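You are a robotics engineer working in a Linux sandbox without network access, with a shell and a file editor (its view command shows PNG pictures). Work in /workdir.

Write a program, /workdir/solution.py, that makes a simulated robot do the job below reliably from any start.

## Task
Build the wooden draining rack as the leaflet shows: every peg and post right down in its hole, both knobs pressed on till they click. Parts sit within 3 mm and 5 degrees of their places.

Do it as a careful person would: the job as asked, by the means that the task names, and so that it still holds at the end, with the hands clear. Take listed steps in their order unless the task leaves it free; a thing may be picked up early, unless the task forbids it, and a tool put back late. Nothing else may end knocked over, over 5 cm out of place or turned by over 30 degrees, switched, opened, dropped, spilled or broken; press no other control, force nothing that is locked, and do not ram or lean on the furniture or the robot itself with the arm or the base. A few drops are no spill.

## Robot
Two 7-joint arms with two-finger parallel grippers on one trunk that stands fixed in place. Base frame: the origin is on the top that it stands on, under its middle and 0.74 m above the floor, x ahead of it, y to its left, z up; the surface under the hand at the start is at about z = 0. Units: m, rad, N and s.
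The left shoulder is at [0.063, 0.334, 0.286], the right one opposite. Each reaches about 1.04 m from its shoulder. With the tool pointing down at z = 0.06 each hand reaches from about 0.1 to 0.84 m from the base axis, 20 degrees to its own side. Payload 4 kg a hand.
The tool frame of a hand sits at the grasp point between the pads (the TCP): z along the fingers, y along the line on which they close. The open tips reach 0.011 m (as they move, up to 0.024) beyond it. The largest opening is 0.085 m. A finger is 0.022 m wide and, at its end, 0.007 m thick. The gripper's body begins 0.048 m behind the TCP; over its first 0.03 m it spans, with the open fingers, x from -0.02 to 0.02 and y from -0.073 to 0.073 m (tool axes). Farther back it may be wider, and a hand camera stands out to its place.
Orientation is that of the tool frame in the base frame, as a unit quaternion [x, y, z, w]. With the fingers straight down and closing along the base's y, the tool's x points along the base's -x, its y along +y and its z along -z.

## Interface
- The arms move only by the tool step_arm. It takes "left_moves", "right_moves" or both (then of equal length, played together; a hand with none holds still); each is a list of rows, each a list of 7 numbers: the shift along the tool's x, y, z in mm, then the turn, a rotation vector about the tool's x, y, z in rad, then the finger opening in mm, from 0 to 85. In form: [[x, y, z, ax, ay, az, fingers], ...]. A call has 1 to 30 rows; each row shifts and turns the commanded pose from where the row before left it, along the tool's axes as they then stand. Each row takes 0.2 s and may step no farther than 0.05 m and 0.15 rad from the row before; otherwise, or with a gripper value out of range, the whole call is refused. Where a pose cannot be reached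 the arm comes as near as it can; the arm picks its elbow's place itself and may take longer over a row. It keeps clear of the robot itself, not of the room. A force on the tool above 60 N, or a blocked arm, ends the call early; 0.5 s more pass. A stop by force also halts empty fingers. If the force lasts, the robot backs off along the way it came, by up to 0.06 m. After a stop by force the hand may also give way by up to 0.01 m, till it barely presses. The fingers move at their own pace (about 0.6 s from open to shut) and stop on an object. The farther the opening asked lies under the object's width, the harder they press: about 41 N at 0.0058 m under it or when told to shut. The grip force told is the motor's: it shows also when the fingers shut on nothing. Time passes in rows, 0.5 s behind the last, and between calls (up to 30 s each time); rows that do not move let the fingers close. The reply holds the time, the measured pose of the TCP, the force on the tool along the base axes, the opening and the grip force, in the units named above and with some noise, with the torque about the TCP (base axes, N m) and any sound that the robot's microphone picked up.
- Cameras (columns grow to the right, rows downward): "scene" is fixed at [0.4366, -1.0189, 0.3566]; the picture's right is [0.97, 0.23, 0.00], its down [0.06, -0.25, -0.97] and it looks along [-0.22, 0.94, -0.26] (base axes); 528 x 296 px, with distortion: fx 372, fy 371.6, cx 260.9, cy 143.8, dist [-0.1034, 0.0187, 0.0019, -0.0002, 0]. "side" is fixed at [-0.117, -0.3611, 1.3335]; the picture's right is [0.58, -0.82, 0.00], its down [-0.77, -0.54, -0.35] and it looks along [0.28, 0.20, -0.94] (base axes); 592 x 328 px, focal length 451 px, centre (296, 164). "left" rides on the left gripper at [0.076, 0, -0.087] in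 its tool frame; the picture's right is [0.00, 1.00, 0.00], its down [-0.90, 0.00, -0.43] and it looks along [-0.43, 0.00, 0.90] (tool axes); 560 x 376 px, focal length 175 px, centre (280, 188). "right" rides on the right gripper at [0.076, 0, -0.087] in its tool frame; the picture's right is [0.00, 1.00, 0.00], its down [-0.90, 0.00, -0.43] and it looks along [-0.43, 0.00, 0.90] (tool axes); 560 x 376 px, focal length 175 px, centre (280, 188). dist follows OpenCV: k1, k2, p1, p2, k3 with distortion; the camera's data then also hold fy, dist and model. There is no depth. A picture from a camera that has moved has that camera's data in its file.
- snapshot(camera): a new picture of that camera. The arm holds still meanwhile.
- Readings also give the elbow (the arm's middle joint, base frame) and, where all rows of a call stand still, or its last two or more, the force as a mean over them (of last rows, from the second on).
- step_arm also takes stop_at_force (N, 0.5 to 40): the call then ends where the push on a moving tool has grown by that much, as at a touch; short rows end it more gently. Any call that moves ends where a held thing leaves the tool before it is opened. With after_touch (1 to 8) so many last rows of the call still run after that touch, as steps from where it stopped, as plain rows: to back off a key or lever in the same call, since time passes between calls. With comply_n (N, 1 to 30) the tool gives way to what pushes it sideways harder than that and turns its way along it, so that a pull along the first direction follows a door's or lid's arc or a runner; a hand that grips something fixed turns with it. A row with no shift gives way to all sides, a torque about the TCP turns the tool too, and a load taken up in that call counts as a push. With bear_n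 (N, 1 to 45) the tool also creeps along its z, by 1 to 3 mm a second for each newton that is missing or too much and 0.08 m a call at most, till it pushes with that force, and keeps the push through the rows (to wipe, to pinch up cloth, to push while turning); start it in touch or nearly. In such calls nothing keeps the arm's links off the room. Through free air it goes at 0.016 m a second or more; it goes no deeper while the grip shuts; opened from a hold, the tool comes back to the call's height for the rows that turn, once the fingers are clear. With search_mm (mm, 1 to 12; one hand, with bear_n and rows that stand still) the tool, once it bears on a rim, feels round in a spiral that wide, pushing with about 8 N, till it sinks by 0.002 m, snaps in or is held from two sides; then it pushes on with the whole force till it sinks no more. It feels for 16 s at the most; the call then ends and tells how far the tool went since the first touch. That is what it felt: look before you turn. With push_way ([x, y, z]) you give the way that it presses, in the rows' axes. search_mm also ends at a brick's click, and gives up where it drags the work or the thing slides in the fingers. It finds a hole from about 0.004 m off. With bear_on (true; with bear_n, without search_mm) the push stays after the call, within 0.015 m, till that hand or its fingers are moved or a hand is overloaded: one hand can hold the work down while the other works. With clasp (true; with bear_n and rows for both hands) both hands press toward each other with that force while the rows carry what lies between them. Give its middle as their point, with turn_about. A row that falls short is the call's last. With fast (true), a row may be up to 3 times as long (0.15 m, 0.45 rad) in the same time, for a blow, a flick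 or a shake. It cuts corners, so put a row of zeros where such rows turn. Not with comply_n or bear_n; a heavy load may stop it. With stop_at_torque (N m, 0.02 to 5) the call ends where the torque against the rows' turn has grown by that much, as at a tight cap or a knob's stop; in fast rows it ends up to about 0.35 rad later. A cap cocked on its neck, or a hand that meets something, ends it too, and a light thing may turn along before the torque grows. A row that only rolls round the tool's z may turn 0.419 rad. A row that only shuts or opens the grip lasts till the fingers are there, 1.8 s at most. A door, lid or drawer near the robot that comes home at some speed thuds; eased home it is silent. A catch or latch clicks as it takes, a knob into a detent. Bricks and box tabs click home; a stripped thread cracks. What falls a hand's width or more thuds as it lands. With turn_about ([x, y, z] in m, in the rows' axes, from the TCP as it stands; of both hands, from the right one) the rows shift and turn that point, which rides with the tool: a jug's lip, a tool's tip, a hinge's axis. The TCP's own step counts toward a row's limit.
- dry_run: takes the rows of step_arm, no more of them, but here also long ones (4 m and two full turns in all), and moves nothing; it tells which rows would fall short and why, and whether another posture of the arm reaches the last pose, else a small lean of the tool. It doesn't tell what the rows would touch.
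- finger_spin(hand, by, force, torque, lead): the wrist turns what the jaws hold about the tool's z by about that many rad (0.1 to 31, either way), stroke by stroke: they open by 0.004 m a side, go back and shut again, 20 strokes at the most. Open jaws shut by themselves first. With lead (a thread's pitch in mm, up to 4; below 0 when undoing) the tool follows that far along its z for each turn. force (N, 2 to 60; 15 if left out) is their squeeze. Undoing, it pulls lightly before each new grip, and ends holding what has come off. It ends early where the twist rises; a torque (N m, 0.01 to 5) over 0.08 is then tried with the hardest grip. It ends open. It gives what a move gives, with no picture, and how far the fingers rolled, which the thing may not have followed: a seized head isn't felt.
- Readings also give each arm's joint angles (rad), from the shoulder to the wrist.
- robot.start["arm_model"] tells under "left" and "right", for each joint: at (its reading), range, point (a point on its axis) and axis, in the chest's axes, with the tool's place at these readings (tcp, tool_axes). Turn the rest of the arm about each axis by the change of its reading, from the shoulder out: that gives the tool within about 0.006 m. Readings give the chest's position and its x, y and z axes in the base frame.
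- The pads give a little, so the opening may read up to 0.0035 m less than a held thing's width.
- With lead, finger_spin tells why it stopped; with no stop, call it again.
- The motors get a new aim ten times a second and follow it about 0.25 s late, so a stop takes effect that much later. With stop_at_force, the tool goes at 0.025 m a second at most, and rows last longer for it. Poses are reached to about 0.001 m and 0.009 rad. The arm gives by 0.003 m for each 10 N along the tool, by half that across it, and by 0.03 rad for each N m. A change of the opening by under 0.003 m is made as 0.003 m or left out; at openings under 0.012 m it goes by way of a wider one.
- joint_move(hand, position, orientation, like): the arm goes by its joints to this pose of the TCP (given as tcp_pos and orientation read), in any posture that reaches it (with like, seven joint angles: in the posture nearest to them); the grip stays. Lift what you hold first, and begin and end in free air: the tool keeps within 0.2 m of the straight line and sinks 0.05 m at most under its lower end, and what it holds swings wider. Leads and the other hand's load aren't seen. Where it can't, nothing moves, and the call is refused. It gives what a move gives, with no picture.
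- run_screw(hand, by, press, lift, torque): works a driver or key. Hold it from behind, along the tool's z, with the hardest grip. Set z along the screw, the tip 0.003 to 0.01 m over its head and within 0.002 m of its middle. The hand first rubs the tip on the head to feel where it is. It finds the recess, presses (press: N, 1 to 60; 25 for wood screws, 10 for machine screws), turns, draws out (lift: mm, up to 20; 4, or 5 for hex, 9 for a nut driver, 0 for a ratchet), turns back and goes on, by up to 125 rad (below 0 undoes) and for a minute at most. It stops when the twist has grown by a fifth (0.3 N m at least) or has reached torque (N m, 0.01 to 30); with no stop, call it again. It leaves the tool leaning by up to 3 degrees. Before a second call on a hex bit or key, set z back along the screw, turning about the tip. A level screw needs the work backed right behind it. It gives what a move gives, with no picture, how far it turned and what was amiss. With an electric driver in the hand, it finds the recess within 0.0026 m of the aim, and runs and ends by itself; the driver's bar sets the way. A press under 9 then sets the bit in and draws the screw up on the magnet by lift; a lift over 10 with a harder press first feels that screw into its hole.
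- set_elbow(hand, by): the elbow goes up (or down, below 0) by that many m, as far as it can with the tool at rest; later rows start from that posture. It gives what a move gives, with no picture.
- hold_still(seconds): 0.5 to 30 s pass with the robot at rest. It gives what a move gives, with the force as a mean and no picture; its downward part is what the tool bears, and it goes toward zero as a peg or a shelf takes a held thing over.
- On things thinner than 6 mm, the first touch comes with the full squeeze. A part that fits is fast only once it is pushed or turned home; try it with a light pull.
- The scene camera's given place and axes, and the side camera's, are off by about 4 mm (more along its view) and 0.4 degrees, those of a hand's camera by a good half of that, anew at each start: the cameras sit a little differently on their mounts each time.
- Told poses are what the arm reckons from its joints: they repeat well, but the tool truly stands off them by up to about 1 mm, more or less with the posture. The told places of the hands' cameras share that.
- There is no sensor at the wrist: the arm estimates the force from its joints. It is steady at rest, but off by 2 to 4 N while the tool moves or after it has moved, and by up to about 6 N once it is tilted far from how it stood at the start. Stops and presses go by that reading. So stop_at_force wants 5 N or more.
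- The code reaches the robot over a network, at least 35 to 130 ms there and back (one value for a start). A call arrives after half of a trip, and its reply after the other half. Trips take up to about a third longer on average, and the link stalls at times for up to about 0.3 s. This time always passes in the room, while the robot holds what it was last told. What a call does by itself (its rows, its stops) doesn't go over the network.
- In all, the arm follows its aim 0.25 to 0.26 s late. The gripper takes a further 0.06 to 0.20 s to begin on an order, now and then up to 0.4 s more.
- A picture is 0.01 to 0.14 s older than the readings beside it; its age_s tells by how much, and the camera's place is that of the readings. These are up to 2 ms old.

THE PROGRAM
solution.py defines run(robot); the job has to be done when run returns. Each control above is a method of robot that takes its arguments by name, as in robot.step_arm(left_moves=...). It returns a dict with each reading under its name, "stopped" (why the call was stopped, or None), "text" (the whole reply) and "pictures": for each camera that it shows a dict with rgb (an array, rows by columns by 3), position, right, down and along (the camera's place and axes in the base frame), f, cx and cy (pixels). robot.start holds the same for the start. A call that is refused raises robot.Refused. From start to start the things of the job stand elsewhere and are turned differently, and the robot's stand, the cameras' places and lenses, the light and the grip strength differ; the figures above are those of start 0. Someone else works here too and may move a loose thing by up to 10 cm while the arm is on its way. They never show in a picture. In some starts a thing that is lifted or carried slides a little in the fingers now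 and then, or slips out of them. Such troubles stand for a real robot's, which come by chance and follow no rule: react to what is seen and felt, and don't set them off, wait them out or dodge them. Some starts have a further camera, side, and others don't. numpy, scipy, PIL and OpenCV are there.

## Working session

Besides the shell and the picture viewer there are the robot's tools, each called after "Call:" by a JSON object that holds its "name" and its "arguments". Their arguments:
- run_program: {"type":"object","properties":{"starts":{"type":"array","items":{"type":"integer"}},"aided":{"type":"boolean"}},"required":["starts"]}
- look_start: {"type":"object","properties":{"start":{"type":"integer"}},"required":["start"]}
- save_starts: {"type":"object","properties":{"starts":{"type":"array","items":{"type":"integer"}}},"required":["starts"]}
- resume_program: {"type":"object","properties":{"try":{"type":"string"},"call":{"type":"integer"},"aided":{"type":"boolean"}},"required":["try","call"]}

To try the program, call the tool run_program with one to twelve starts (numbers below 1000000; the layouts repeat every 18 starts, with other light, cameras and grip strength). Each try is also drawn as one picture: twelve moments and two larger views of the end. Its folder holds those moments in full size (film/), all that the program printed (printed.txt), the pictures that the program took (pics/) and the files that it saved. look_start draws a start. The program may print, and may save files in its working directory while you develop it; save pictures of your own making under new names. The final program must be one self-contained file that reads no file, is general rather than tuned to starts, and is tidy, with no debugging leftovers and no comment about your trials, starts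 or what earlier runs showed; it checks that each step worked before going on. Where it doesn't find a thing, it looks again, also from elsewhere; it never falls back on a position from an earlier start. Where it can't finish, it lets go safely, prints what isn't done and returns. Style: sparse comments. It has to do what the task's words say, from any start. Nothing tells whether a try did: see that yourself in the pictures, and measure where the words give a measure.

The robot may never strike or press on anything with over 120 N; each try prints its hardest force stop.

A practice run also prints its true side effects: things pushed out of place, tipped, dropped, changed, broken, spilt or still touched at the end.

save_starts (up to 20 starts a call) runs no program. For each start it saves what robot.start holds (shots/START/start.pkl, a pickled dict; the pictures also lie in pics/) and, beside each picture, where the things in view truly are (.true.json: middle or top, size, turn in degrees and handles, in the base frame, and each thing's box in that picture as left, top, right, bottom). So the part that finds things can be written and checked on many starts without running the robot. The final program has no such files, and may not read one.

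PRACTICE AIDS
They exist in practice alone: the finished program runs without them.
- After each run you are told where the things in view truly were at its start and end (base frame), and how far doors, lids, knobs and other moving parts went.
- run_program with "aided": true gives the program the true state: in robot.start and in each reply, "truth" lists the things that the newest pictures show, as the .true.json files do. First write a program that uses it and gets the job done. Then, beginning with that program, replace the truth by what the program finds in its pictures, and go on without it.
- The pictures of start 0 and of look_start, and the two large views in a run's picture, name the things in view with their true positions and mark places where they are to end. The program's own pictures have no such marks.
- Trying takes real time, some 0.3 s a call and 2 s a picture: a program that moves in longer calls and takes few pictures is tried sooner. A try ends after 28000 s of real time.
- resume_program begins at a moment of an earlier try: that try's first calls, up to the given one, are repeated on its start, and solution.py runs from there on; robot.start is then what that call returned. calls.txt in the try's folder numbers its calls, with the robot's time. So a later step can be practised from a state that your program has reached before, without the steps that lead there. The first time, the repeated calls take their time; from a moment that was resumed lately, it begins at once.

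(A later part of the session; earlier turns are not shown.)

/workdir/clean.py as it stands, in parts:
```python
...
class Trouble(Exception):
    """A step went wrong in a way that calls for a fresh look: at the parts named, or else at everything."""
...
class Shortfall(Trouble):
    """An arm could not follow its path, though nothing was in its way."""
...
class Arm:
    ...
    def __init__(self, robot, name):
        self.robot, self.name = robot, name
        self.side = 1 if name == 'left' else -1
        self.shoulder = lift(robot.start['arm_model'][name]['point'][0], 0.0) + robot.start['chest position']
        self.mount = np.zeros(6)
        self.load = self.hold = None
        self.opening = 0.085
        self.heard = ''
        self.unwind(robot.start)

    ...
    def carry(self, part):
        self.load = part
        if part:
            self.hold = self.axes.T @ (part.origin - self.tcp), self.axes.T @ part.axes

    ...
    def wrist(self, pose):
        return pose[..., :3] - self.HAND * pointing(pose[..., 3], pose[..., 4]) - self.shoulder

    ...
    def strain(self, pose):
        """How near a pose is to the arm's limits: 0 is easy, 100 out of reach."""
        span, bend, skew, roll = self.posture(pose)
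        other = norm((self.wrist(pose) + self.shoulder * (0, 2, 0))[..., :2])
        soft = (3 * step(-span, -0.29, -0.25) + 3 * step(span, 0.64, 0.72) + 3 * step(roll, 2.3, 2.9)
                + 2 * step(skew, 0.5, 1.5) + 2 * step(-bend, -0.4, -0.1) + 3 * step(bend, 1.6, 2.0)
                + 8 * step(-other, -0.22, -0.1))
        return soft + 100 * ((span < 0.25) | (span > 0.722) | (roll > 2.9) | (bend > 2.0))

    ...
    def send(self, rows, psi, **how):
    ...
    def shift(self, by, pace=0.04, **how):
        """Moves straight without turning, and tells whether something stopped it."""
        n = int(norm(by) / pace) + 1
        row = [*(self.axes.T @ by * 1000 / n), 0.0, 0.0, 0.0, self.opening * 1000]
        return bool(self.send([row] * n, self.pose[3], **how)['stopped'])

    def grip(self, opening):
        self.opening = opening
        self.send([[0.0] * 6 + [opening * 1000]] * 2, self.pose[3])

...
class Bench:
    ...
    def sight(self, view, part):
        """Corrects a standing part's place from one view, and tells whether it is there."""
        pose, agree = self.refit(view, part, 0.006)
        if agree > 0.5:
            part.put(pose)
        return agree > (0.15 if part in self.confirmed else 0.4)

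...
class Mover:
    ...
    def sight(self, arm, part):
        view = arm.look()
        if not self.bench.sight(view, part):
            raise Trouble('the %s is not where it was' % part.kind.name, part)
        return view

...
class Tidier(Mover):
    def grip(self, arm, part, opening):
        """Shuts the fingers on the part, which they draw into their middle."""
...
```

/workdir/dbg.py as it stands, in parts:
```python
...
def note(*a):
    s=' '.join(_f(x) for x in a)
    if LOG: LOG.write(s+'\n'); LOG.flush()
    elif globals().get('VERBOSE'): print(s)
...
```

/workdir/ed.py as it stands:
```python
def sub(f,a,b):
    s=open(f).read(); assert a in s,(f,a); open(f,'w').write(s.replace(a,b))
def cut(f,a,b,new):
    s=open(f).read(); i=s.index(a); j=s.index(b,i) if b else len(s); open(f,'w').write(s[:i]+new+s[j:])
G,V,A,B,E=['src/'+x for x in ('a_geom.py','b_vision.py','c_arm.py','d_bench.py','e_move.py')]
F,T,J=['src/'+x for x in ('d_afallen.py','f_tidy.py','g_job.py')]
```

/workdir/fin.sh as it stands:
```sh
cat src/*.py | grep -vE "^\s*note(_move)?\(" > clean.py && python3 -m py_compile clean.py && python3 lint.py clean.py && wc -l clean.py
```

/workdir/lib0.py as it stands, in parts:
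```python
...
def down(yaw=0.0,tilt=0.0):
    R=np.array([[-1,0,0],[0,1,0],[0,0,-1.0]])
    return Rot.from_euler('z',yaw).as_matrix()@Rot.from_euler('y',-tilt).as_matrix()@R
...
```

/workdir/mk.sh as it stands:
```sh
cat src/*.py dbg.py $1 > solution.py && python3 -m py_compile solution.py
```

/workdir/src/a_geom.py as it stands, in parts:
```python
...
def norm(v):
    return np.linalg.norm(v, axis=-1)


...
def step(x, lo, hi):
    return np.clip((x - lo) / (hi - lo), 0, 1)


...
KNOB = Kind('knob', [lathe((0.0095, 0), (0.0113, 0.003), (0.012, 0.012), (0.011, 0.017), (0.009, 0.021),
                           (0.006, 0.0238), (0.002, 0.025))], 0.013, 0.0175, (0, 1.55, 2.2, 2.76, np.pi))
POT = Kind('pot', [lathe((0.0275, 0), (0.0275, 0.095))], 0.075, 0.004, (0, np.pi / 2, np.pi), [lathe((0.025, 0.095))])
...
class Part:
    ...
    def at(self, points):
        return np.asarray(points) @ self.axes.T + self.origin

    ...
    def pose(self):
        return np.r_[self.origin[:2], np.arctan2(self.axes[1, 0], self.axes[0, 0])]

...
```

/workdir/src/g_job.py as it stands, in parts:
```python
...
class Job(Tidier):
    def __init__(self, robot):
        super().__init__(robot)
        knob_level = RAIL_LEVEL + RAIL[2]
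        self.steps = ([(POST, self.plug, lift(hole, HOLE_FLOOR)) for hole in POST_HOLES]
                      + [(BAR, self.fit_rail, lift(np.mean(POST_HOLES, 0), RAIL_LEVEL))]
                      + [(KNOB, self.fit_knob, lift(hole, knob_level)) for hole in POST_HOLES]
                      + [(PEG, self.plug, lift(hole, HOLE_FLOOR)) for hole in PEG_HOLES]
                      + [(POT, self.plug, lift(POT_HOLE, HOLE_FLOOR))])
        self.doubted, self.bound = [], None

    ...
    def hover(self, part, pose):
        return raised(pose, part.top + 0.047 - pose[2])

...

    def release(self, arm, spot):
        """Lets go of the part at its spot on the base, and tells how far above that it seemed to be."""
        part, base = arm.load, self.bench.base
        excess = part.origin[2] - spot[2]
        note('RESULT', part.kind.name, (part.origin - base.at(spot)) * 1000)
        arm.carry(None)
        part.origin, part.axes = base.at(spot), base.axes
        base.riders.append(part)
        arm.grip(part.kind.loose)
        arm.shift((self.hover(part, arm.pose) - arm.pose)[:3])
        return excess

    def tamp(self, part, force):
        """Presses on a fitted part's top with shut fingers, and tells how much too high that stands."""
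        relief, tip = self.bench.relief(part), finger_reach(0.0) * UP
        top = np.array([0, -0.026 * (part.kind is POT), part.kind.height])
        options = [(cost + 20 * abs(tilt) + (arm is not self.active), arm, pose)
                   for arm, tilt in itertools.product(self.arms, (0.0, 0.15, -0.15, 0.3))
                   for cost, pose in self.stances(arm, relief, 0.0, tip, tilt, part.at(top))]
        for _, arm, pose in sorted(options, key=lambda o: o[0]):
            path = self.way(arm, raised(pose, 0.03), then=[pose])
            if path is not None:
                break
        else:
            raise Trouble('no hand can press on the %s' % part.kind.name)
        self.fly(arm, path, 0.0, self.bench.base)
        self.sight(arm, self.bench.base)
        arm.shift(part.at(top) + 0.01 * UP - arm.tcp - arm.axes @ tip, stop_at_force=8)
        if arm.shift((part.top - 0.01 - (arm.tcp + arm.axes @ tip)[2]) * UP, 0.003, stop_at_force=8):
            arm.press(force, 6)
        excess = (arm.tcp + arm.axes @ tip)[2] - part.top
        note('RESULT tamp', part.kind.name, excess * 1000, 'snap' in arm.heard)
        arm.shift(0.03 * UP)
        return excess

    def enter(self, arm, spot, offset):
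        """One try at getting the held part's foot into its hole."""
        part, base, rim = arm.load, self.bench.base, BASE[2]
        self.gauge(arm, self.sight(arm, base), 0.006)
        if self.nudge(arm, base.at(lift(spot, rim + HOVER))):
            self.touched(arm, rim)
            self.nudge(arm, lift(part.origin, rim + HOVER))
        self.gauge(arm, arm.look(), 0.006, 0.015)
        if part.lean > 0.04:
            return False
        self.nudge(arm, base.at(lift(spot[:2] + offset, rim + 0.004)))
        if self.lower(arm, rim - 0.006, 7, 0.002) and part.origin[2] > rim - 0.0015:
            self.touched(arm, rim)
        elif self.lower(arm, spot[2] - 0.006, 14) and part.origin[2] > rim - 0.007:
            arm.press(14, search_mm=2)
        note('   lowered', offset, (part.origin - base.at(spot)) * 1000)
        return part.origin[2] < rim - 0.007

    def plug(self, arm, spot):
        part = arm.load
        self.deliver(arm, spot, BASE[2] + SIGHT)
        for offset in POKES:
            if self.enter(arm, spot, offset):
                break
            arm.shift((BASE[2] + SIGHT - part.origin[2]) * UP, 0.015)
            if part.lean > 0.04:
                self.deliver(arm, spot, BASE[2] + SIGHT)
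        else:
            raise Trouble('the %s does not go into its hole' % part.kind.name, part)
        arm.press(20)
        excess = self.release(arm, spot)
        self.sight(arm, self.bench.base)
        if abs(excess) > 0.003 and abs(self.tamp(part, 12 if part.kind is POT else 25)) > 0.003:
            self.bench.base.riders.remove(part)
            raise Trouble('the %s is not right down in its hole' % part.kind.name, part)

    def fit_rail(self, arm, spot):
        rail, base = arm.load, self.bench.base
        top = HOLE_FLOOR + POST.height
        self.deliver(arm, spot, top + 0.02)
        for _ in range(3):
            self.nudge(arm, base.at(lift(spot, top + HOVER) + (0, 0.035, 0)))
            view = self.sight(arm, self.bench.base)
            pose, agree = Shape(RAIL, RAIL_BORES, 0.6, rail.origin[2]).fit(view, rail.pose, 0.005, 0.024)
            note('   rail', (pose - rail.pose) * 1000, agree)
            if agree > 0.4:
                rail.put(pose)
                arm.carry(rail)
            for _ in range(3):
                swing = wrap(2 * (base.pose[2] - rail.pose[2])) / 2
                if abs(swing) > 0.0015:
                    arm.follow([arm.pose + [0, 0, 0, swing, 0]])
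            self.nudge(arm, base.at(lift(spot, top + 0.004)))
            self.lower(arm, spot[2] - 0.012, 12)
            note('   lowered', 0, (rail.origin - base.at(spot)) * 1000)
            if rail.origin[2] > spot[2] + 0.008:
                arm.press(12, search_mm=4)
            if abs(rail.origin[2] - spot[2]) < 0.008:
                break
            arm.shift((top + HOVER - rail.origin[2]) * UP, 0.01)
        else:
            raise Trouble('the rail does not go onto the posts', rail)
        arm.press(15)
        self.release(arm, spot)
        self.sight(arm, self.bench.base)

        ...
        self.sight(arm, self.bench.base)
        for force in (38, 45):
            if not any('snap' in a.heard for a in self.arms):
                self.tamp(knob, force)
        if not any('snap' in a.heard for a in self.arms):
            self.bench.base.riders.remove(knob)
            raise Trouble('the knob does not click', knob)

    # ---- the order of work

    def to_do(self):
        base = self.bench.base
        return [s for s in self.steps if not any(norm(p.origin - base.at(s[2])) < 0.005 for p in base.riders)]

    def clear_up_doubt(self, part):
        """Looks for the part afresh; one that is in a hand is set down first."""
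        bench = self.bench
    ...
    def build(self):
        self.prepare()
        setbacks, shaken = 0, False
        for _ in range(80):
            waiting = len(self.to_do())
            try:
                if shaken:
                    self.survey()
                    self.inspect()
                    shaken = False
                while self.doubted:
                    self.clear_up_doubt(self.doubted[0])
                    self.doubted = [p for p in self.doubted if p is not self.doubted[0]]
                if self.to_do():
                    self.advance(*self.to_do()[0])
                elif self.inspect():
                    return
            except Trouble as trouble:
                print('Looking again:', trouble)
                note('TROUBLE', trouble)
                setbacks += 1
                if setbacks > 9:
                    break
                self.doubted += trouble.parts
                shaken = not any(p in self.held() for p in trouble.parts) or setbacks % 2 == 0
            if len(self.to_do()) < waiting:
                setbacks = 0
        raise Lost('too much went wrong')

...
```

```bash
cd /workdir && cat > /tmp/e.py <<'EOF'
from ed import *
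sub(A,"""        n = int(norm(by) / pace) + 1
        row = [*(self.axes.T @ by * 1000 / n), 0.0, 0.0, 0.0, self.opening * 1000]
        return bool(self.send([row] * n, self.pose[3], **how)['stopped'])
""","""        aim, n = self.tcp + by, int(norm(by) / pace) + 1
        self.send([[*(self.axes.T @ by * 1000 / n), 0.0, 0.0, 0.0, self.opening * 1000]] * n, self.pose[3], **how)
        if not self.stopped and norm(self.tcp - aim) > 0.012:
            self.snags.append(self.pose)
            raise Shortfall('the %s arm fell short' % self.name)
        return bool(self.stopped)
""")
sub(A,"""        self.heard = ''
        self.unwind""","""        self.heard, self.snags = '', []
        self.unwind""")
sub(A,"""        other = norm((self.wrist(pose) + self.shoulder * (0, 2, 0))[..., :2])
""","""        across = (self.shoulder * (1, -1, 0))[:2]
        other = np.minimum(norm(pose[..., :2] - across), norm((self.wrist(pose) + self.shoulder)[..., :2] - across))
        snagged = sum((norm((pose - p)[..., :2]) < 0.03) * (1 + (norm((pose - p)[..., 3:]) < 0.5)) for p in self.snags)
""")
sub(A,"+ 8 * step(-other, -0.22, -0.1))","+ 8 * step(-other, -0.22, -0.1) + 5 * snagged)")
sub(A,'''"""How near a pose is to the arm's limits: 0 is easy, 100 out of reach."""''','''"""How near a pose is to the arm's limits, or to where it fell short before: 0 is easy, 100 out of reach."""''')
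EOF
PYTHONPATH=. python3 /tmp/e.py; sh fin.sh; grep -n "\.shift(" src/*.py | cut -c1-170
```

```text
undefined top self
2010 clean.py
src/e_move.py:52:        if arm.shift(pose[:3] - arm.tcp, stop_at_force=force):
src/f_tidy.py:89:                if arm.shift(pose[:3] - arm.tcp, 0.01, stop_at_force=8) and norm(arm.tcp - pose[:3]) > 0.004:
src/f_tidy.py:90:                    arm.shift(out[:3] - arm.tcp)
src/f_tidy.py:93:                arm.shift(0.002 * UP)
src/f_tidy.py:94:                arm.shift(out[:3] + 0.002 * UP - arm.tcp, 0.01, stop_at_force=20)
src/f_tidy.py:123:        arm.shift(-(part.at(part.kind.corners)[:, 2].min() + 0.006) * UP, 0.002, stop_at_force=6)
src/f_tidy.py:126:        arm.shift(max(part.top + 0.04 - arm.tcp[2], 0.02) * UP, 0.015)
src/f_tidy.py:166:                    arm.shift(pose[:3] - arm.tcp, 0.01, stop_at_force=8)
src/f_tidy.py:168:                        arm.shift(stroke, 0.01, stop_at_force=10)
src/f_tidy.py:170:                        arm.shift(pose[:3] + 0.002 * UP - arm.tcp, 0.01, stop_at_force=12)
src/f_tidy.py:171:                    arm.shift(out[:3] - arm.tcp, 0.01, stop_at_force=12)
src/g_job.py:97:        if arm.shift(pick[:3] - arm.tcp, stop_at_force=8):
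src/g_job.py:100:        arm.shift(0.025 * UP, 0.01)
src/g_job.py:122:            if arm.shift(miss * (1, 1, abs(miss[2]) > 0.002), stop_at_force=8):
src/g_job.py:145:        return arm.shift((depth - arm.load.origin[2]) * UP, pace, stop_at_force=force)
src/g_job.py:161:        arm.shift((self.hover(part, arm.pose) - arm.pose)[:3])
src/g_job.py:179:        arm.shift(part.at(top) + 0.01 * UP - arm.tcp - arm.axes @ tip, stop_at_force=8)
src/g_job.py:180:        if arm.shift((part.top - 0.01 - (arm.tcp + arm.axes @ tip)[2]) * UP, 0.003, stop_at_force=8):
src/g_job.py:184:        arm.shift(0.03 * UP)
src/g_job.py:211:            arm.shift((BASE[2] + SIGHT - part.origin[2]) * UP, 0.015)
src/g_job.py:246:            arm.shift((top + HOVER - rail.origin[2]) * UP, 0.01)
src/g_job.py:267:            arm.shift((top + 0.018 - knob.origin[2]) * UP)
```

```bash
cd /workdir && for k in rail post peg pot knob; do grep -h "RESULT $k" runs/02[2-8]*/log.txt | tr -d '[]' | awk '{print $NF}' | sort -n | awk -v k=$k '{a[NR]=$1} END{print k, NR, a[1],a[2],a[int(NR/2)],a[NR-1],a[NR]}'; done; grep -h "RESULT tamp" runs/02[2-8]*/log.txt
```

```text
rail 32 -1.5 -0.762 -0.349 1.563 2.787
post 64 -3.617 -1.803 -0.302 0.899 1.002
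peg 199 -3.493 -3.209 -0.298 1.102 1.400
pot 24 -2.994 -2.317 -0.384 0.217 1.199
knob 58 -7.9 -6.8 -4.9 -3.087 -2.9
RESULT tamp knob -0.610 True
RESULT tamp peg -0.312 False
RESULT tamp peg -0.112 False
RESULT tamp knob -9.714 False
RESULT tamp knob -9.914 False
RESULT tamp knob -4.710 False
RESULT tamp knob -10.214 False
RESULT tamp knob -10.413 False
RESULT tamp knob -9.514 False
RESULT tamp post -0.013 False
```

```bash
cd /workdir && cat > /tmp/e.py <<'EOF'
from ed import *
cut(J,"    def release(self, arm, spot):","    def tamp(",'''    def is_home(self, part, excess):
        return any('snap' in arm.heard for arm in self.arms) if part.kind is KNOB else abs(excess) < 0.003

    def release(self, arm, spot):
        """Lets go of the part at its spot on the base, and notes if it may not be right down."""
        part, base = arm.load, self.bench.base
        note('RESULT', part.kind.name, (part.origin - base.at(spot)) * 1000)
        self.proud = None if self.is_home(part, part.origin[2] - spot[2]) else part
        arm.carry(None)
        part.origin, part.axes = base.at(spot), base.axes
        base.riders.append(part)
        arm.grip(part.kind.loose)
        arm.shift((self.hover(part, arm.pose) - arm.pose)[:3])
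        self.sight(arm, base)

''')
sub(J,"""    def enter(self""",'''    def drive_home(self, part):
        home = any(self.is_home(part, self.tamp(part, force)) for force in TAMPS.get(part.kind, (25,)))
        self.proud = None
        if not home:
            self.bench.base.riders.remove(part)
            raise Trouble('the %s is not right down' % part.kind.name, part)

    def enter(self''')
sub(J,"POKES =","TAMPS = {KNOB: (38, 45), POT: (12,)}\nPOKES =")
cut(J,"        excess = self.release(arm, spot)","    def fit_rail","        self.release(arm, spot)\n\n")
sub(J,"""        self.release(arm, spot)
        self.sight(arm, self.bench.base)

    def fit_knob""","""        self.release(arm, spot)

    def fit_knob""")
cut(J,"""        self.sight(arm, self.bench.base)
        for force in (38, 45):""","    # ---- the order of work","\n")
sub(J,"self.doubted, self.bound = [], None","self.doubted, self.bound, self.proud = [], None, None")
sub(J,"""                if self.to_do():
                    self.advance""","""                if self.proud in self.bench.base.riders:
                    self.drive_home(self.proud)
                elif self.to_do():
                    self.advance""")
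EOF
PYTHONPATH=. python3 /tmp/e.py; sh fin.sh; sed -n '/def is_home/,$p' src/g_job.py
```

```text
undefined top self
2011 clean.py
    def is_home(self, part, excess):
        return any('snap' in arm.heard for arm in self.arms) if part.kind is KNOB else abs(excess) < 0.003

    def release(self, arm, spot):
        """Lets go of the part at its spot on the base, and notes if it may not be right down."""
        part, base = arm.load, self.bench.base
        note('RESULT', part.kind.name, (part.origin - base.at(spot)) * 1000)
        self.proud = None if self.is_home(part, part.origin[2] - spot[2]) else part
        arm.carry(None)
        part.origin, part.axes = base.at(spot), base.axes
        base.riders.append(part)
        arm.grip(part.kind.loose)
        arm.shift((self.hover(part, arm.pose) - arm.pose)[:3])
        self.sight(arm, base)

    def tamp(self, part, force):
        """Presses on a fitted part's top with shut fingers, and tells how much too high that stands."""
        relief, tip = self.bench.relief(part), finger_reach(0.0) * UP
        top = np.array([0, -0.026 * (part.kind is POT), part.kind.height])
        options = [(cost + 20 * abs(tilt) + (arm is not self.active), arm, pose)
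                   for arm, tilt in itertools.product(self.arms, (0.0, 0.15, -0.15, 0.3))
                   for cost, pose in self.stances(arm, relief, 0.0, tip, tilt, part.at(top))]
        for _, arm, pose in sorted(options, key=lambda o: o[0]):
            path = self.way(arm, raised(pose, 0.03), then=[pose])
            if path is not None:
                break
        else:
            raise Trouble('no hand can press on the %s' % part.kind.name)
        self.fly(arm, path, 0.0, self.bench.base)
        self.sight(arm, self.bench.base)
        arm.shift(part.at(top) + 0.01 * UP - arm.tcp - arm.axes @ tip, stop_at_force=8)
        if arm.shift((part.top - 0.01 - (arm.tcp + arm.axes @ tip)[2]) * UP, 0.003, stop_at_force=8):
            arm.press(force, 6)
        excess = (arm.tcp + arm.axes @ tip)[2] - part.top
        note('RESULT tamp', part.kind.name, excess * 1000, 'snap' in arm.heard)
        arm.shift(0.03 * UP)
        return excess

    def drive_home(self, part):
        home = any(self.is_home(part, self.tamp(part, force)) for force in TAMPS.get(part.kind, (25,)))
        self.proud = None
        if not home:
            self.bench.base.riders.remove(part)
            raise Trouble('the %s is not right down' % part.kind.name, part)

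    def enter(self, arm, spot, offset):
        """One try at getting the held part's foot into its hole."""
        part, base, rim = arm.load, self.bench.base, BASE[2]
        self.gauge(arm, self.sight(arm, base), 0.006)
        if self.nudge(arm, base.at(lift(spot, rim + HOVER))):
            self.touched(arm, rim)
            self.nudge(arm, lift(part.origin, rim + HOVER))
        self.gauge(arm, arm.look(), 0.006, 0.015)
        if part.lean > 0.04:
            return False
        self.nudge(arm, base.at(lift(spot[:2] + offset, rim + 0.004)))
        if self.lower(arm, rim - 0.006, 7, 0.002) and part.origin[2] > rim - 0.0015:
            self.touched(arm, rim)
        elif self.lower(arm, spot[2] - 0.006, 14) and part.origin[2] > rim - 0.007:
            arm.press(14, search_mm=2)
        note('   lowered', offset, (part.origin - base.at(spot)) * 1000)
        return part.origin[2] < rim - 0.007

    def plug(self, arm, spot):
        part = arm.load
        self.deliver(arm, spot, BASE[2] + SIGHT)
        for offset in POKES:
            if self.enter(arm, spot, offset):
                break
            arm.shift((BASE[2] + SIGHT - part.origin[2]) * UP, 0.015)
            if part.lean > 0.04:
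                self.deliver(arm, spot, BASE[2] + SIGHT)
        else:
            raise Trouble('the %s does not go into its hole' % part.kind.name, part)
        arm.press(20)
        self.release(arm, spot)

    def fit_rail(self, arm, spot):
        rail, base = arm.load, self.bench.base
        top = HOLE_FLOOR + POST.height
        self.deliver(arm, spot, top + 0.02)
        for _ in range(3):
            self.nudge(arm, base.at(lift(spot, top + HOVER) + (0, 0.035, 0)))
            view = self.sight(arm, self.bench.base)
            pose, agree = Shape(RAIL, RAIL_BORES, 0.6, rail.origin[2]).fit(view, rail.pose, 0.005, 0.024)
            note('   rail', (pose - rail.pose) * 1000, agree)
            if agree > 0.4:
                rail.put(pose)
                arm.carry(rail)
            for _ in range(3):
                swing = wrap(2 * (base.pose[2] - rail.pose[2])) / 2
                if abs(swing) > 0.0015:
                    arm.follow([arm.pose + [0, 0, 0, swing, 0]])
            self.nudge(arm, base.at(lift(spot, top + 0.004)))
            self.lower(arm, spot[2] - 0.012, 12)
            note('   lowered', 0, (rail.origin - base.at(spot)) * 1000)
            if rail.origin[2] > spot[2] + 0.008:
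                arm.press(12, search_mm=4)
            if abs(rail.origin[2] - spot[2]) < 0.008:
                break
            arm.shift((top + HOVER - rail.origin[2]) * UP, 0.01)
        else:
            raise Trouble('the rail does not go onto the posts', rail)
        arm.press(15)
        self.release(arm, spot)

    def fit_knob(self, arm, spot):
        knob, top = arm.load, HOLE_FLOOR + POST.height
        self.deliver(arm, spot, top + 0.018)
        for each in self.arms:
            each.heard = ''
        for _ in range(3):
            self.gauge(arm, self.sight(arm, self.bench.base), 0.005, 0.012)
            self.nudge(arm, self.bench.base.at(lift(spot, top + 0.003)))
            self.lower(arm, spot[2] - 0.008, 10)
            note('   lowered', 0, (knob.origin - self.bench.base.at(spot)) * 1000)
            if knob.origin[2] > top - 0.004:
                arm.press(12, search_mm=3)
            if knob.origin[2] < top - 0.004:
                break
            arm.shift((top + 0.018 - knob.origin[2]) * UP)
        else:
            raise Trouble('the knob does not go onto its post', knob)
        arm.press(30, 6)
        self.release(arm, spot)

    # ---- the order of work

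    def to_do(self):
        base = self.bench.base
        return [s for s in self.steps if not any(norm(p.origin - base.at(s[2])) < 0.005 for p in base.riders)]

    def clear_up_doubt(self, part):
        """Looks for the part afresh; one that is in a hand is set down first."""
        bench = self.bench
        for arm in self.arms:
            if arm.load is part:
                self.set_down(arm)
        stand = next((s for s in (bench.base, bench.holder) if part in s.riders), None)
        before = part.origin, part.axes
        seats = [bench.base.at(spot) for kind, _, spot in self.to_do()[:1] if kind is part.kind]
        self.seek(part, self.doubted, seats + [part.origin] * bool(stand))
        if stand and norm(part.origin - before[0]) < 0.004 and part.lean < 0.05:
            part.origin, part.axes = before
        elif stand:
            stand.riders.remove(part)
        bench.confirmed.append(part)

    def survey(self):
        """Checks from above where the loose parts are."""
        views = sum(self.overlook(OUTLOOKS[0]).values(), [])
        self.doubted += self.bench.find_all(views, self.held() + self.bench.astray()) + self.bench.astray()
        self.doubted = [p for p in self.doubted if p not in self.held()]

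    def advance(self, kind, method, spot):
        """Fits the next part, or does one thing toward that."""
        bench = self.bench
        spare = [p for p in bench.others(*bench.base.riders) if p.kind is kind]
        part = (self.held() + bench.astray() + sorted(spare, key=lambda p: p in bench.holder.riders))[0]
        if part in self.held() and (part.kind is not kind or part is not self.bound):
            self.doubted.append(part)
        elif part in self.held() or part.kind is kind and part.lean < 0.05 and self.pick(part, bench.base.at(spot)):
            self.bound = part
            method(next(arm for arm in self.arms if arm.load), spot)
            bench.confirmed = []
        else:
            self.bound = None
            self.doubted.append(self.tidy(part))

    def inspect(self):
        bench = self.bench
        views = self.peer(bench.base.origin, 0.08, 0.27)
        bench.stayed(views, bench.base)
        self.doubted += [p for p in bench.base.riders if p not in bench.confirmed and not bench.shows(views, p)]
        return not self.doubted

    def build(self):
        self.prepare()
        setbacks, shaken = 0, False
        for _ in range(80):
            waiting = len(self.to_do())
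            try:
                if shaken:
                    self.survey()
                    self.inspect()
                    shaken = False
                while self.doubted:
                    self.clear_up_doubt(self.doubted[0])
                    self.doubted = [p for p in self.doubted if p is not self.doubted[0]]
                if self.proud in self.bench.base.riders:
                    self.drive_home(self.proud)
                elif self.to_do():
                    self.advance(*self.to_do()[0])
                elif self.inspect():
                    return
            except Trouble as trouble:
                print('Looking again:', trouble)
                note('TROUBLE', trouble)
                setbacks += 1
                if setbacks > 9:
                    break
                self.doubted += trouble.parts
                shaken = not any(p in self.held() for p in trouble.parts) or setbacks % 2 == 0
            if len(self.to_do()) < waiting:
                setbacks = 0
        raise Lost('too much went wrong')

    def withdraw(self):
        for arm in self.arms:
            if arm.load:
                with contextlib.suppress(Trouble):
                    self.set_down(arm)
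            if arm.load:
                self.let_go(arm)
        if self.active:
            self.park(self.active)


def run(robot):
    job = Job(robot)
    try:
        job.build()
    except (Lost, Trouble, robot.Refused) as reason:
        left = [kind.name for kind, _, _ in job.to_do()]
        print('Not done (%s). Still to do: %s.' % (reason, ', '.join(left + ['the last check'])))
    with contextlib.suppress(Trouble, robot.Refused):
        job.withdraw()
```

```bash
cd /workdir && cat > /tmp/e.py <<'EOF'
from ed import *
sub(J,"""        setbacks, shaken = 0, False
        for _ in range(80):
            waiting = len(self.to_do())
""","""        setbacks, shaken, fewest = 0, False, len(self.steps)
        for _ in range(80):
""")
sub(J,"""            if len(self.to_do()) < waiting:
                setbacks = 0
""","""            if len(self.to_do()) < fewest:
                setbacks, fewest = 0, len(self.to_do())
""")
EOF
PYTHONPATH=. python3 /tmp/e.py; sh fin.sh; sh mk.sh; uptime
```

```text
undefined top self
2010 clean.py
 13:42:02 up 11:39,  0 users,  load average: 0.00, 0.02, 0.00
```

Call:
{"name": "run_program", "arguments": {"starts": [491,509,488,489,490,502,493,503]}}

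```text
start 491: the program ran to its end; ended at 881 s after 565 calls; force stops 0; side effects: none; picture: runs/029_start491/film.png
truly, at the start (base frame, m): rack base middle [0.203, -0.006, 0.015], turned -90.0 degrees; plate peg middle [0.129, 0.218, 0.056], turned -96.0 degrees; plate peg middle [0.134, 0.263, 0.056], turned -96.0 degrees; plate peg middle [0.174, 0.213, 0.056], turned -96.0 degrees; plate peg middle [0.179, 0.258, 0.056], turned -96.0 degrees; plate peg middle [0.219, 0.208, 0.056], turned -96.0 degrees; plate peg middle [0.224, 0.253, 0.056], turned -96.0 degrees; plate peg middle [0.264, 0.204, 0.056], turned -96.0 degrees; plate peg middle [0.268, 0.249, 0.056], turned -96.0 degrees; rail post middle [0.308, 0.199, 0.089], turned -96.0 degrees; rail post middle [0.313, 0.244, 0.089], turned -96.0 degrees; cloth rail middle [0.368, -0.065, 0.007], turned 84.0 degrees; cutlery pot middle [0.019, -0.094, 0.048], turned 105.0 degrees; rail knob middle [0.237, -0.241, 0.013], turned 124.0 degrees; rail knob middle [0.017, -0.241, 0.013], turned -47.0 degrees; rack leaflet middle [0.537, 0.01, 0.133], turned -90.0 degrees
truly, at the end (base frame, m): rack base middle [0.203, -0.006, 0.015], turned -90.0 degrees; plate peg middle [0.157, 0.029, 0.058], turned -149.0 degrees; plate peg middle [0.157, -0.011, 0.058], turned -138.0 degrees; plate peg middle [0.157, 0.109, 0.058], turned -122.0 degrees; plate peg middle [0.157, 0.069, 0.058], turned 168.0 degrees; plate peg middle [0.215, 0.029, 0.058], turned 125.0 degrees; plate peg middle [0.215, -0.011, 0.058], turned 103.0 degrees; plate peg middle [0.215, 0.109, 0.058], turned 81.0 degrees; plate peg middle [0.215, 0.069, 0.058], turned 93.0 degrees; rail post middle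 [0.255, 0.122, 0.091], turned -94.0 degrees; rail post middle [0.255, -0.134, 0.091], turned 125.0 degrees; cloth rail middle [0.254, -0.006, 0.152], turned 90.0 degrees; cutlery pot middle [0.182, -0.091, 0.058], turned -61.0 degrees; rail knob middle [0.255, -0.134, 0.172], turned 67.0 degrees; rail knob middle [0.255, 0.123, 0.172], turned 55.0 degrees; tap cartridge middle [0.258, -0.765, 0.034], turned -90.0 degrees
truly, parts that move: white pizza box lid flap turns from 90 (shut) to 0 (open) degrees: 0 at the start, 0 to 0 on the way, 0 at the end
Looking again: the right arm fell short
Looking again: the left arm fell short

start 509: the program ran to its end; ended at 855 s after 538 calls; force stops 0; side effects: none; picture: runs/029_start509/film.png
truly, at the start (base frame, m): rack base middle [0.203, -0.006, 0.015], turned -90.0 degrees; plate peg middle [0.129, 0.218, 0.056], turned -96.0 degrees; plate peg middle [0.134, 0.263, 0.056], turned -96.0 degrees; plate peg middle [0.174, 0.213, 0.056], turned -96.0 degrees; plate peg middle [0.179, 0.258, 0.056], turned -96.0 degrees; plate peg middle [0.219, 0.209, 0.056], turned -96.0 degrees; plate peg middle [0.223, 0.253, 0.056], turned -96.0 degrees; plate peg middle [0.264, 0.204, 0.056], turned -96.0 degrees; plate peg middle [0.268, 0.249, 0.056], turned -96.0 degrees; rail post middle [0.308, 0.199, 0.089], turned -96.0 degrees; rail post middle [0.313, 0.244, 0.089], turned -96.0 degrees; cloth rail middle [0.368, -0.065, 0.007], turned 84.0 degrees; cutlery pot middle [0.019, -0.094, 0.048], turned 105.0 degrees; rail knob middle [0.237, -0.241, 0.013], turned 124.0 degrees; rail knob middle [0.018, -0.241, 0.013], turned -47.0 degrees; rack leaflet middle [0.537, 0.01, 0.133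], turned -90.0 degrees
truly, at the end (base frame, m): rack base middle [0.203, -0.006, 0.015], turned -90.0 degrees; plate peg middle [0.157, 0.029, 0.058], turned -132.0 degrees; plate peg middle [0.157, -0.011, 0.058], turned -139.0 degrees; plate peg middle [0.157, 0.109, 0.058], turned -122.0 degrees; plate peg middle [0.157, 0.069, 0.058], turned 167.0 degrees; plate peg middle [0.215, 0.03, 0.058], turned 116.0 degrees; plate peg middle [0.215, -0.011, 0.058], turned 115.0 degrees; plate peg middle [0.215, 0.109, 0.058], turned 81.0 degrees; plate peg middle [0.215, 0.07, 0.058], turned 115.0 degrees; rail post middle [0.255, 0.122, 0.091], turned -93.0 degrees; rail post middle [0.255, -0.133, 0.091], turned 124.0 degrees; cloth rail middle [0.256, -0.006, 0.152], turned 90.0 degrees; cutlery pot middle [0.184, -0.091, 0.058], turned -27.0 degrees; rail knob middle [0.255, -0.133, 0.172], turned 73.0 degrees; rail knob middle [0.255, 0.122, 0.172], turned 6.0 degrees; tap cartridge middle [0.258, -0.765, 0.034], turned -90.0 degrees
truly, parts that move: white pizza box lid flap turns from 90 (shut) to 0 (open) degrees: 0 at the start, 0 to 0 on the way, 0 at the end
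Looking again: the right arm fell short
Looking again: the left arm fell short

start 488: the program ran to its end; ended at 815 s after 545 calls; force stops 0; side effects: none; picture: runs/029_start488/film.png
truly, at the start (base frame, m): rack base middle [0.3, 0.028, 0.015], turned -97.0 degrees; plate peg middle [0.171, 0.271, 0.056], turned -101.0 degrees; plate peg middle [0.179, 0.315, 0.056], turned -101.0 degrees; plate peg middle [0.215, 0.263, 0.056], turned -101.0 degrees; plate peg middle [0.223, 0.307, 0.056], turned -101.0 degrees; plate peg middle [0.259, 0.254, 0.056], turned -101.0 degrees; plate peg middle [0.268, 0.298, 0.056], turned -101.0 degrees; plate peg middle [0.303, 0.245, 0.056], turned -101.0 degrees; plate peg middle [0.312, 0.29, 0.056], turned -101.0 degrees; rail post middle [0.347, 0.237, 0.089], turned -101.0 degrees; rail post middle [0.356, 0.281, 0.089], turned -101.0 degrees; cloth rail middle [0.425, -0.033, 0.007], turned -91.0 degrees; cutlery pot middle [0.391, -0.286, 0.048], turned 116.0 degrees; rail knob middle [0.178, -0.15, 0.013], turned -140.0 degrees; rail knob middle [0.278, -0.219, 0.013], turned 14.0 degrees; rack leaflet middle [0.624, 0.032, 0.133], turned -90.0 degrees
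truly, at the end (base frame, m): rack base middle [0.301, 0.028, 0.015], turned -97.0 degrees; plate peg middle [0.258, 0.069, 0.058], turned -147.0 degrees; plate peg middle [0.254, 0.029, 0.058], turned 149.0 degrees; plate peg middle [0.268, 0.148, 0.058], turned 161.0 degrees; plate peg middle [0.264, 0.108, 0.058], turned 138.0 degrees; plate peg middle [0.317, 0.062, 0.058], turned 108.0 degrees; plate peg middle [0.312, 0.022, 0.058], turned 90.0 degrees; plate peg middle [0.326, 0.142, 0.058], turned 121.0 degrees; plate peg middle [0.321, 0.102, 0.058], turned 83.0 degrees; rail post middle [0.367, 0.15, 0.091], turned -11.0 degrees; rail post middle [0.337, -0.105, 0.091], turned -149.0 degrees; cloth rail middle [0.353, 0.022, 0.152], turned -97.0 degrees; cutlery pot middle [0.271, -0.054, 0.058], turned -165.0 degrees; rail knob middle [0.367, 0.15, 0.172], turned 86.0 degrees; rail knob middle [0.337, -0.105, 0.172], turned 28.0 degrees; plinth ring middle [0.273, -0.765, 0.007], turned -90.0 degrees
truly, parts that move: white pizza box lid flap turns from 90 (shut) to 0 (open) degrees: 0 at the start, 0 to 0 on the way, 0 at the end
Looking again: the left arm fell short
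Looking again: the right arm fell short

start 489: the program ran to its end; ended at 910 s after 622 calls; force stops 0; side effects: none; picture: runs/029_start489/film.png
truly, at the start (base frame, m): rack base middle [0.302, -0.07, 0.015], turned -89.0 degrees; plate peg middle [0.181, 0.231, 0.056], turned -92.0 degrees; plate peg middle [0.183, 0.276, 0.056], turned -92.0 degrees; plate peg middle [0.226, 0.229, 0.056], turned -92.0 degrees; plate peg middle [0.228, 0.274, 0.056], turned -92.0 degrees; plate peg middle [0.271, 0.228, 0.056], turned -92.0 degrees; plate peg middle [0.273, 0.273, 0.056], turned -92.0 degrees; plate peg middle [0.316, 0.226, 0.056], turned -92.0 degrees; plate peg middle [0.318, 0.271, 0.056], turned -92.0 degrees; rail post middle [0.361, 0.225, 0.089], turned -92.0 degrees; rail post middle [0.363, 0.27, 0.089], turned -92.0 degrees; cloth rail middle [0.431, -0.219, 0.007], turned -82.0 degrees; cutlery pot middle [0.35, -0.318, 0.048], turned 175.0 degrees; rail knob middle [0.271, -0.316, 0.013], turned 96.0 degrees; rail knob middle [0.258, -0.358, 0.013], turned 0.0 degrees; rack leaflet middle [0.587, -0.04, 0.133], turned -90.0 degrees
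truly, at the end (base frame, m): rack base middle [0.302, -0.07, 0.015], turned -89.0 degrees; plate peg middle [0.255, -0.036, 0.058], turned -132.0 degrees; plate peg middle [0.256, -0.076, 0.058], turned -168.0 degrees; plate peg middle [0.253, 0.044, 0.058], turned 179.0 degrees; plate peg middle [0.254, 0.004, 0.058], turned 164.0 degrees; plate peg middle [0.313, -0.035, 0.058], turned 124.0 degrees; plate peg middle [0.314, -0.075, 0.058], turned 93.0 degrees; plate peg middle [0.311, 0.045, 0.058], turned 143.0 degrees; plate peg middle [0.312, 0.005, 0.058], turned 98.0 degrees; rail post middle [0.35, 0.059, 0.091], turned -97.0 degrees; rail post middle [0.357, -0.196, 0.091], turned -140.0 degrees; cloth rail middle [0.354, -0.068, 0.152], turned -89.0 degrees; cutlery pot middle [0.284, -0.154, 0.058], turned -74.0 degrees; rail knob middle [0.357, -0.196, 0.172], turned 91.0 degrees; rail knob middle [0.35, 0.059, 0.172], turned -99.0 degrees; base seal middle [0.238, -0.53, 0.023], turned -90.0 degrees
truly, parts that move: white pizza box lid flap turns from 90 (shut) to 0 (open) degrees: 0 at the start, 0 to 0 on the way, 0 at the end
Looking again: the left arm fell short
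Looking again: the left arm fell short
Looking again: the right arm fell short

start 490: the program ran to its end; ended at 1222 s after 761 calls; force stops 0; side effects: none; picture: runs/029_start490/film.png
truly, at the start (base frame, m): rack base middle [0.238, -0.025, 0.015], turned -78.0 degrees; plate peg middle [0.143, 0.183, 0.056], turned -78.0 degrees; plate peg middle [0.133, 0.227, 0.056], turned -78.0 degrees; plate peg middle [0.187, 0.192, 0.056], turned -78.0 degrees; plate peg middle [0.177, 0.236, 0.056], turned -78.0 degrees; plate peg middle [0.231, 0.202, 0.056], turned -78.0 degrees; plate peg middle [0.221, 0.246, 0.056], turned -78.0 degrees; plate peg middle [0.275, 0.212, 0.056], turned -78.0 degrees; plate peg middle [0.265, 0.255, 0.056], turned -78.0 degrees; rail post middle [0.319, 0.221, 0.089], turned -78.0 degrees; rail post middle [0.309, 0.265, 0.089], turned -78.0 degrees; cloth rail middle [0.428, -0.094, 0.007], turned 84.0 degrees; cutlery pot middle [0.326, -0.272, 0.048], turned 132.0 degrees; rail knob middle [0.156, -0.224, 0.013], turned -62.0 degrees; rail knob middle [0.254, -0.308, 0.013], turned 55.0 degrees; rack leaflet middle [0.587, -0.04, 0.133], turned -90.0 degrees
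truly, at the end (base frame, m): rack base middle [0.238, -0.025, 0.015], turned -78.0 degrees; plate peg middle [0.185, 0.0, 0.058], turned -104.0 degrees; plate peg middle [0.194, -0.039, 0.058], turned -50.0 degrees; plate peg middle [0.168, 0.078, 0.058], turned 177.0 degrees; plate peg middle [0.177, 0.039, 0.058], turned 169.0 degrees; plate peg middle [0.242, 0.013, 0.058], turned 141.0 degrees; plate peg middle [0.251, -0.027, 0.058], turned 117.0 degrees; plate peg middle [0.225, 0.091, 0.058], turned 86.0 degrees; plate peg middle [0.234, 0.052, 0.058], turned 141.0 degrees; rail post middle [0.262, 0.112, 0.091], turned -92.0 degrees; rail post middle [0.316, -0.139, 0.091], turned -124.0 degrees; cloth rail middle [0.289, -0.014, 0.152], turned 102.0 degrees; cutlery pot middle [0.236, -0.113, 0.058], turned -171.0 degrees; rail knob middle [0.262, 0.112, 0.172], turned -108.0 degrees; rail knob middle [0.316, -0.139, 0.172], turned -132.0 degrees; base seal middle [0.238, -0.53, 0.023], turned -90.0 degrees
truly, parts that move: white pizza box lid flap turns from 90 (shut) to 0 (open) degrees: 0 at the start, 0 to 0 on the way, 0 at the end
Looking again: the post slipped out of the fingers
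Looking again: the knob is not where it was
Looking again: the right arm fell short
Looking again: the left arm fell short

start 502: the program ran to its end; ended at 1002 s after 622 calls; force stops 0; side effects: none; picture: runs/029_start502/film.png
truly, at the start (base frame, m): rack base middle [0.281, 0.034, 0.015], turned -88.0 degrees; plate peg middle [0.183, 0.237, 0.056], turned -72.0 degrees; plate peg middle [0.169, 0.28, 0.056], turned -72.0 degrees; plate peg middle [0.226, 0.251, 0.056], turned -72.0 degrees; plate peg middle [0.211, 0.294, 0.056], turned -72.0 degrees; plate peg middle [0.268, 0.265, 0.056], turned -72.0 degrees; plate peg middle [0.254, 0.308, 0.056], turned -72.0 degrees; plate peg middle [0.311, 0.28, 0.056], turned -72.0 degrees; plate peg middle [0.297, 0.322, 0.056], turned -72.0 degrees; rail post middle [0.354, 0.294, 0.089], turned -72.0 degrees; rail post middle [0.34, 0.337, 0.089], turned -72.0 degrees; cloth rail middle [0.419, 0.02, 0.007], turned 97.0 degrees; cutlery pot middle [0.322, -0.233, 0.048], turned -157.0 degrees; rail knob middle [0.137, -0.053, 0.013], turned 86.0 degrees; rail knob middle [0.214, -0.347, 0.013], turned 116.0 degrees; peg holder middle [0.261, 0.287, 0.012], turned -72.0 degrees
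truly, at the end (base frame, m): rack base middle [0.281, 0.034, 0.015], turned -88.0 degrees; plate peg middle [0.234, 0.066, 0.058], turned -137.0 degrees; plate peg middle [0.235, 0.027, 0.058], turned -159.0 degrees; plate peg middle [0.23, 0.146, 0.058], turned 152.0 degrees; plate peg middle [0.232, 0.106, 0.058], turned 175.0 degrees; plate peg middle [0.292, 0.069, 0.058], turned 131.0 degrees; plate peg middle [0.293, 0.029, 0.058], turned 117.0 degrees; plate peg middle [0.288, 0.149, 0.058], turned 155.0 degrees; plate peg middle [0.29, 0.109, 0.058], turned 92.0 degrees; rail post middle [0.328, 0.163, 0.091], turned -37.0 degrees; rail post middle [0.338, -0.092, 0.091], turned -128.0 degrees; cloth rail middle [0.334, 0.036, 0.152], turned 92.0 degrees; cutlery pot middle [0.265, -0.053, 0.058], turned -154.0 degrees; rail knob middle [0.328, 0.163, 0.172], turned 124.0 degrees; rail knob middle [0.338, -0.092, 0.172], turned 99.0 degrees; plinth ring middle [0.273, -0.765, 0.007], turned -90.0 degrees
truly, parts that move: white pizza box lid flap turns from 90 (shut) to 0 (open) degrees: 0 at the start, 0 to 0 on the way, 0 at the end
Looking again: the right arm fell short
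Looking again: the knob is not where it was
Looking again: the right arm fell short

start 493: the program ran to its end; ended at 1092 s after 767 calls; force stops 0; side effects: none; picture: runs/029_start493/film.png
truly, at the start (base frame, m): rack base middle [0.142, -0.168, 0.015], turned 8.0 degrees; plate peg middle [0.173, 0.084, 0.056], turned -129.0 degrees; plate peg middle [0.202, 0.119, 0.056], turned -129.0 degrees; plate peg middle [0.208, 0.056, 0.056], turned -129.0 degrees; plate peg middle [0.237, 0.091, 0.056], turned -129.0 degrees; plate peg middle [0.243, 0.028, 0.056], turned -129.0 degrees; plate peg middle [0.271, 0.063, 0.056], turned -129.0 degrees; plate peg middle [0.278, -0.001, 0.056], turned -129.0 degrees; plate peg middle [0.306, 0.034, 0.056], turned -129.0 degrees; rail post middle [0.313, -0.029, 0.089], turned -129.0 degrees; rail post middle [0.341, 0.006, 0.089], turned -129.0 degrees; cloth rail middle [0.392, -0.242, 0.007], turned -83.0 degrees; cutlery pot middle [0.291, -0.407, 0.048], turned 179.0 degrees; rail knob middle [0.163, -0.293, 0.013], turned -88.0 degrees; rack leaflet middle [0.548, -0.111, 0.133], turned -88.0 degrees; swivel spout middle [0.311, -0.54, 0.057], turned 180.0 degrees
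truly, at the end (base frame, m): rack base middle [0.142, -0.168, 0.015], turned 8.0 degrees; plate peg middle [0.114, -0.218, 0.058], turned -54.0 degrees; plate peg middle [0.153, -0.213, 0.058], turned -150.0 degrees; plate peg middle [0.034, -0.229, 0.058], turned -180.0 degrees; plate peg middle [0.074, -0.224, 0.058], turned -96.0 degrees; plate peg middle [0.105, -0.161, 0.058], turned -155.0 degrees; plate peg middle [0.145, -0.156, 0.058], turned -162.0 degrees; plate peg middle [0.026, -0.172, 0.058], turned 40.0 degrees; plate peg middle [0.066, -0.167, 0.058], turned 12.0 degrees; rail post middle [0.008, -0.134, 0.091], turned -167.0 degrees; rail post middle [0.262, -0.099, 0.091], turned 165.0 degrees; cloth rail middle [0.135, -0.117, 0.152], turned -173.0 degrees; cutlery pot middle [0.229, -0.176, 0.058], turned 83.0 degrees; rail knob middle [0.008, -0.134, 0.172], turned -25.0 degrees; rail knob middle [0.262, -0.099, 0.172], turned -171.0 degrees; swivel spout middle [0.311, -0.54, 0.057], turned 180.0 degrees
truly, parts that move: white pizza box right lid wing turns from 90 (shut) to 0 (open) degrees: 0 at the start, 0 to 0 on the way, 0 at the end; white pizza box lid flap turns from 90 (shut) to 0 (open) degrees: 0 at the start, 0 to 0 on the way, 0 at the end
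Looking again: the knob cannot be brought to its place
Looking again: the right arm fell short
Looking again: the right arm fell short

start 503: the program ran to its end; ended at 1586 s after 1004 calls; force stops 0; side effects: none; picture: runs/029_start503/film.png
truly, at the start (base frame, m): rack base middle [0.238, 0.025, 0.015], turned 122.0 degrees; plate peg middle [0.18, 0.233, 0.056], turned -90.0 degrees; plate peg middle [0.181, 0.278, 0.056], turned -90.0 degrees; plate peg middle [0.225, 0.232, 0.056], turned -90.0 degrees; plate peg middle [0.226, 0.277, 0.056], turned -90.0 degrees; plate peg middle [0.27, 0.232, 0.056], turned -90.0 degrees; plate peg middle [0.271, 0.277, 0.056], turned -90.0 degrees; plate peg middle [0.315, 0.232, 0.056], turned -90.0 degrees; plate peg middle [0.316, 0.277, 0.056], turned -90.0 degrees; rail post middle [0.36, 0.231, 0.089], turned -90.0 degrees; rail post middle [0.361, 0.276, 0.089], turned -90.0 degrees; cloth rail middle [0.422, 0.029, 0.007], turned 86.0 degrees; cutlery pot middle [0.448, -0.301, 0.048], turned 78.0 degrees; rail knob middle [0.355, -0.21, 0.013], turned -92.0 degrees; rail knob middle [0.265, -0.181, 0.013], turned -175.0 degrees; rack leaflet middle [0.605, 0.02, 0.133], turned -88.0 degrees
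truly, at the end (base frame, m): rack base middle [0.238, 0.025, 0.015], turned 122.0 degrees; plate peg middle [0.295, 0.019, 0.058], turned 16.0 degrees; plate peg middle [0.274, 0.053, 0.058], turned -22.0 degrees; plate peg middle [0.337, -0.049, 0.058], turned -74.0 degrees; plate peg middle [0.316, -0.015, 0.058], turned -16.0 degrees; plate peg middle [0.246, -0.011, 0.058], turned -20.0 degrees; plate peg middle [0.225, 0.023, 0.058], turned -51.0 degrees; plate peg middle [0.288, -0.079, 0.058], turned -21.0 degrees; plate peg middle [0.267, -0.045, 0.058], turned -52.0 degrees; rail post middle [0.26, -0.111, 0.091], turned -106.0 degrees; rail post middle [0.126, 0.106, 0.091], turned 99.0 degrees; cloth rail middle [0.193, -0.003, 0.152], turned 122.0 degrees; cutlery pot middle [0.21, 0.108, 0.058], turned 32.0 degrees; rail knob middle [0.26, -0.111, 0.172], turned 6.0 degrees; rail knob middle [0.126, 0.106, 0.172], turned 158.0 degrees; plinth ring middle [0.273, -0.765, 0.007], turned -90.0 degrees
truly, parts that move: white pizza box lid flap turns from 90 (shut) to 0 (open) degrees: 0 at the start, 0 to 0 on the way, 0 at the end
Looking again: the rail slipped out of the fingers
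Looking again: the left arm fell short
Looking again: the left arm fell short
Looking again: the left arm fell short
Looking again: the right arm fell short
Looking again: the left arm fell short
Looking again: the right arm fell short
Looking again: the left arm fell short
Looking again: the right arm fell short
Looking again: the left arm fell short
```

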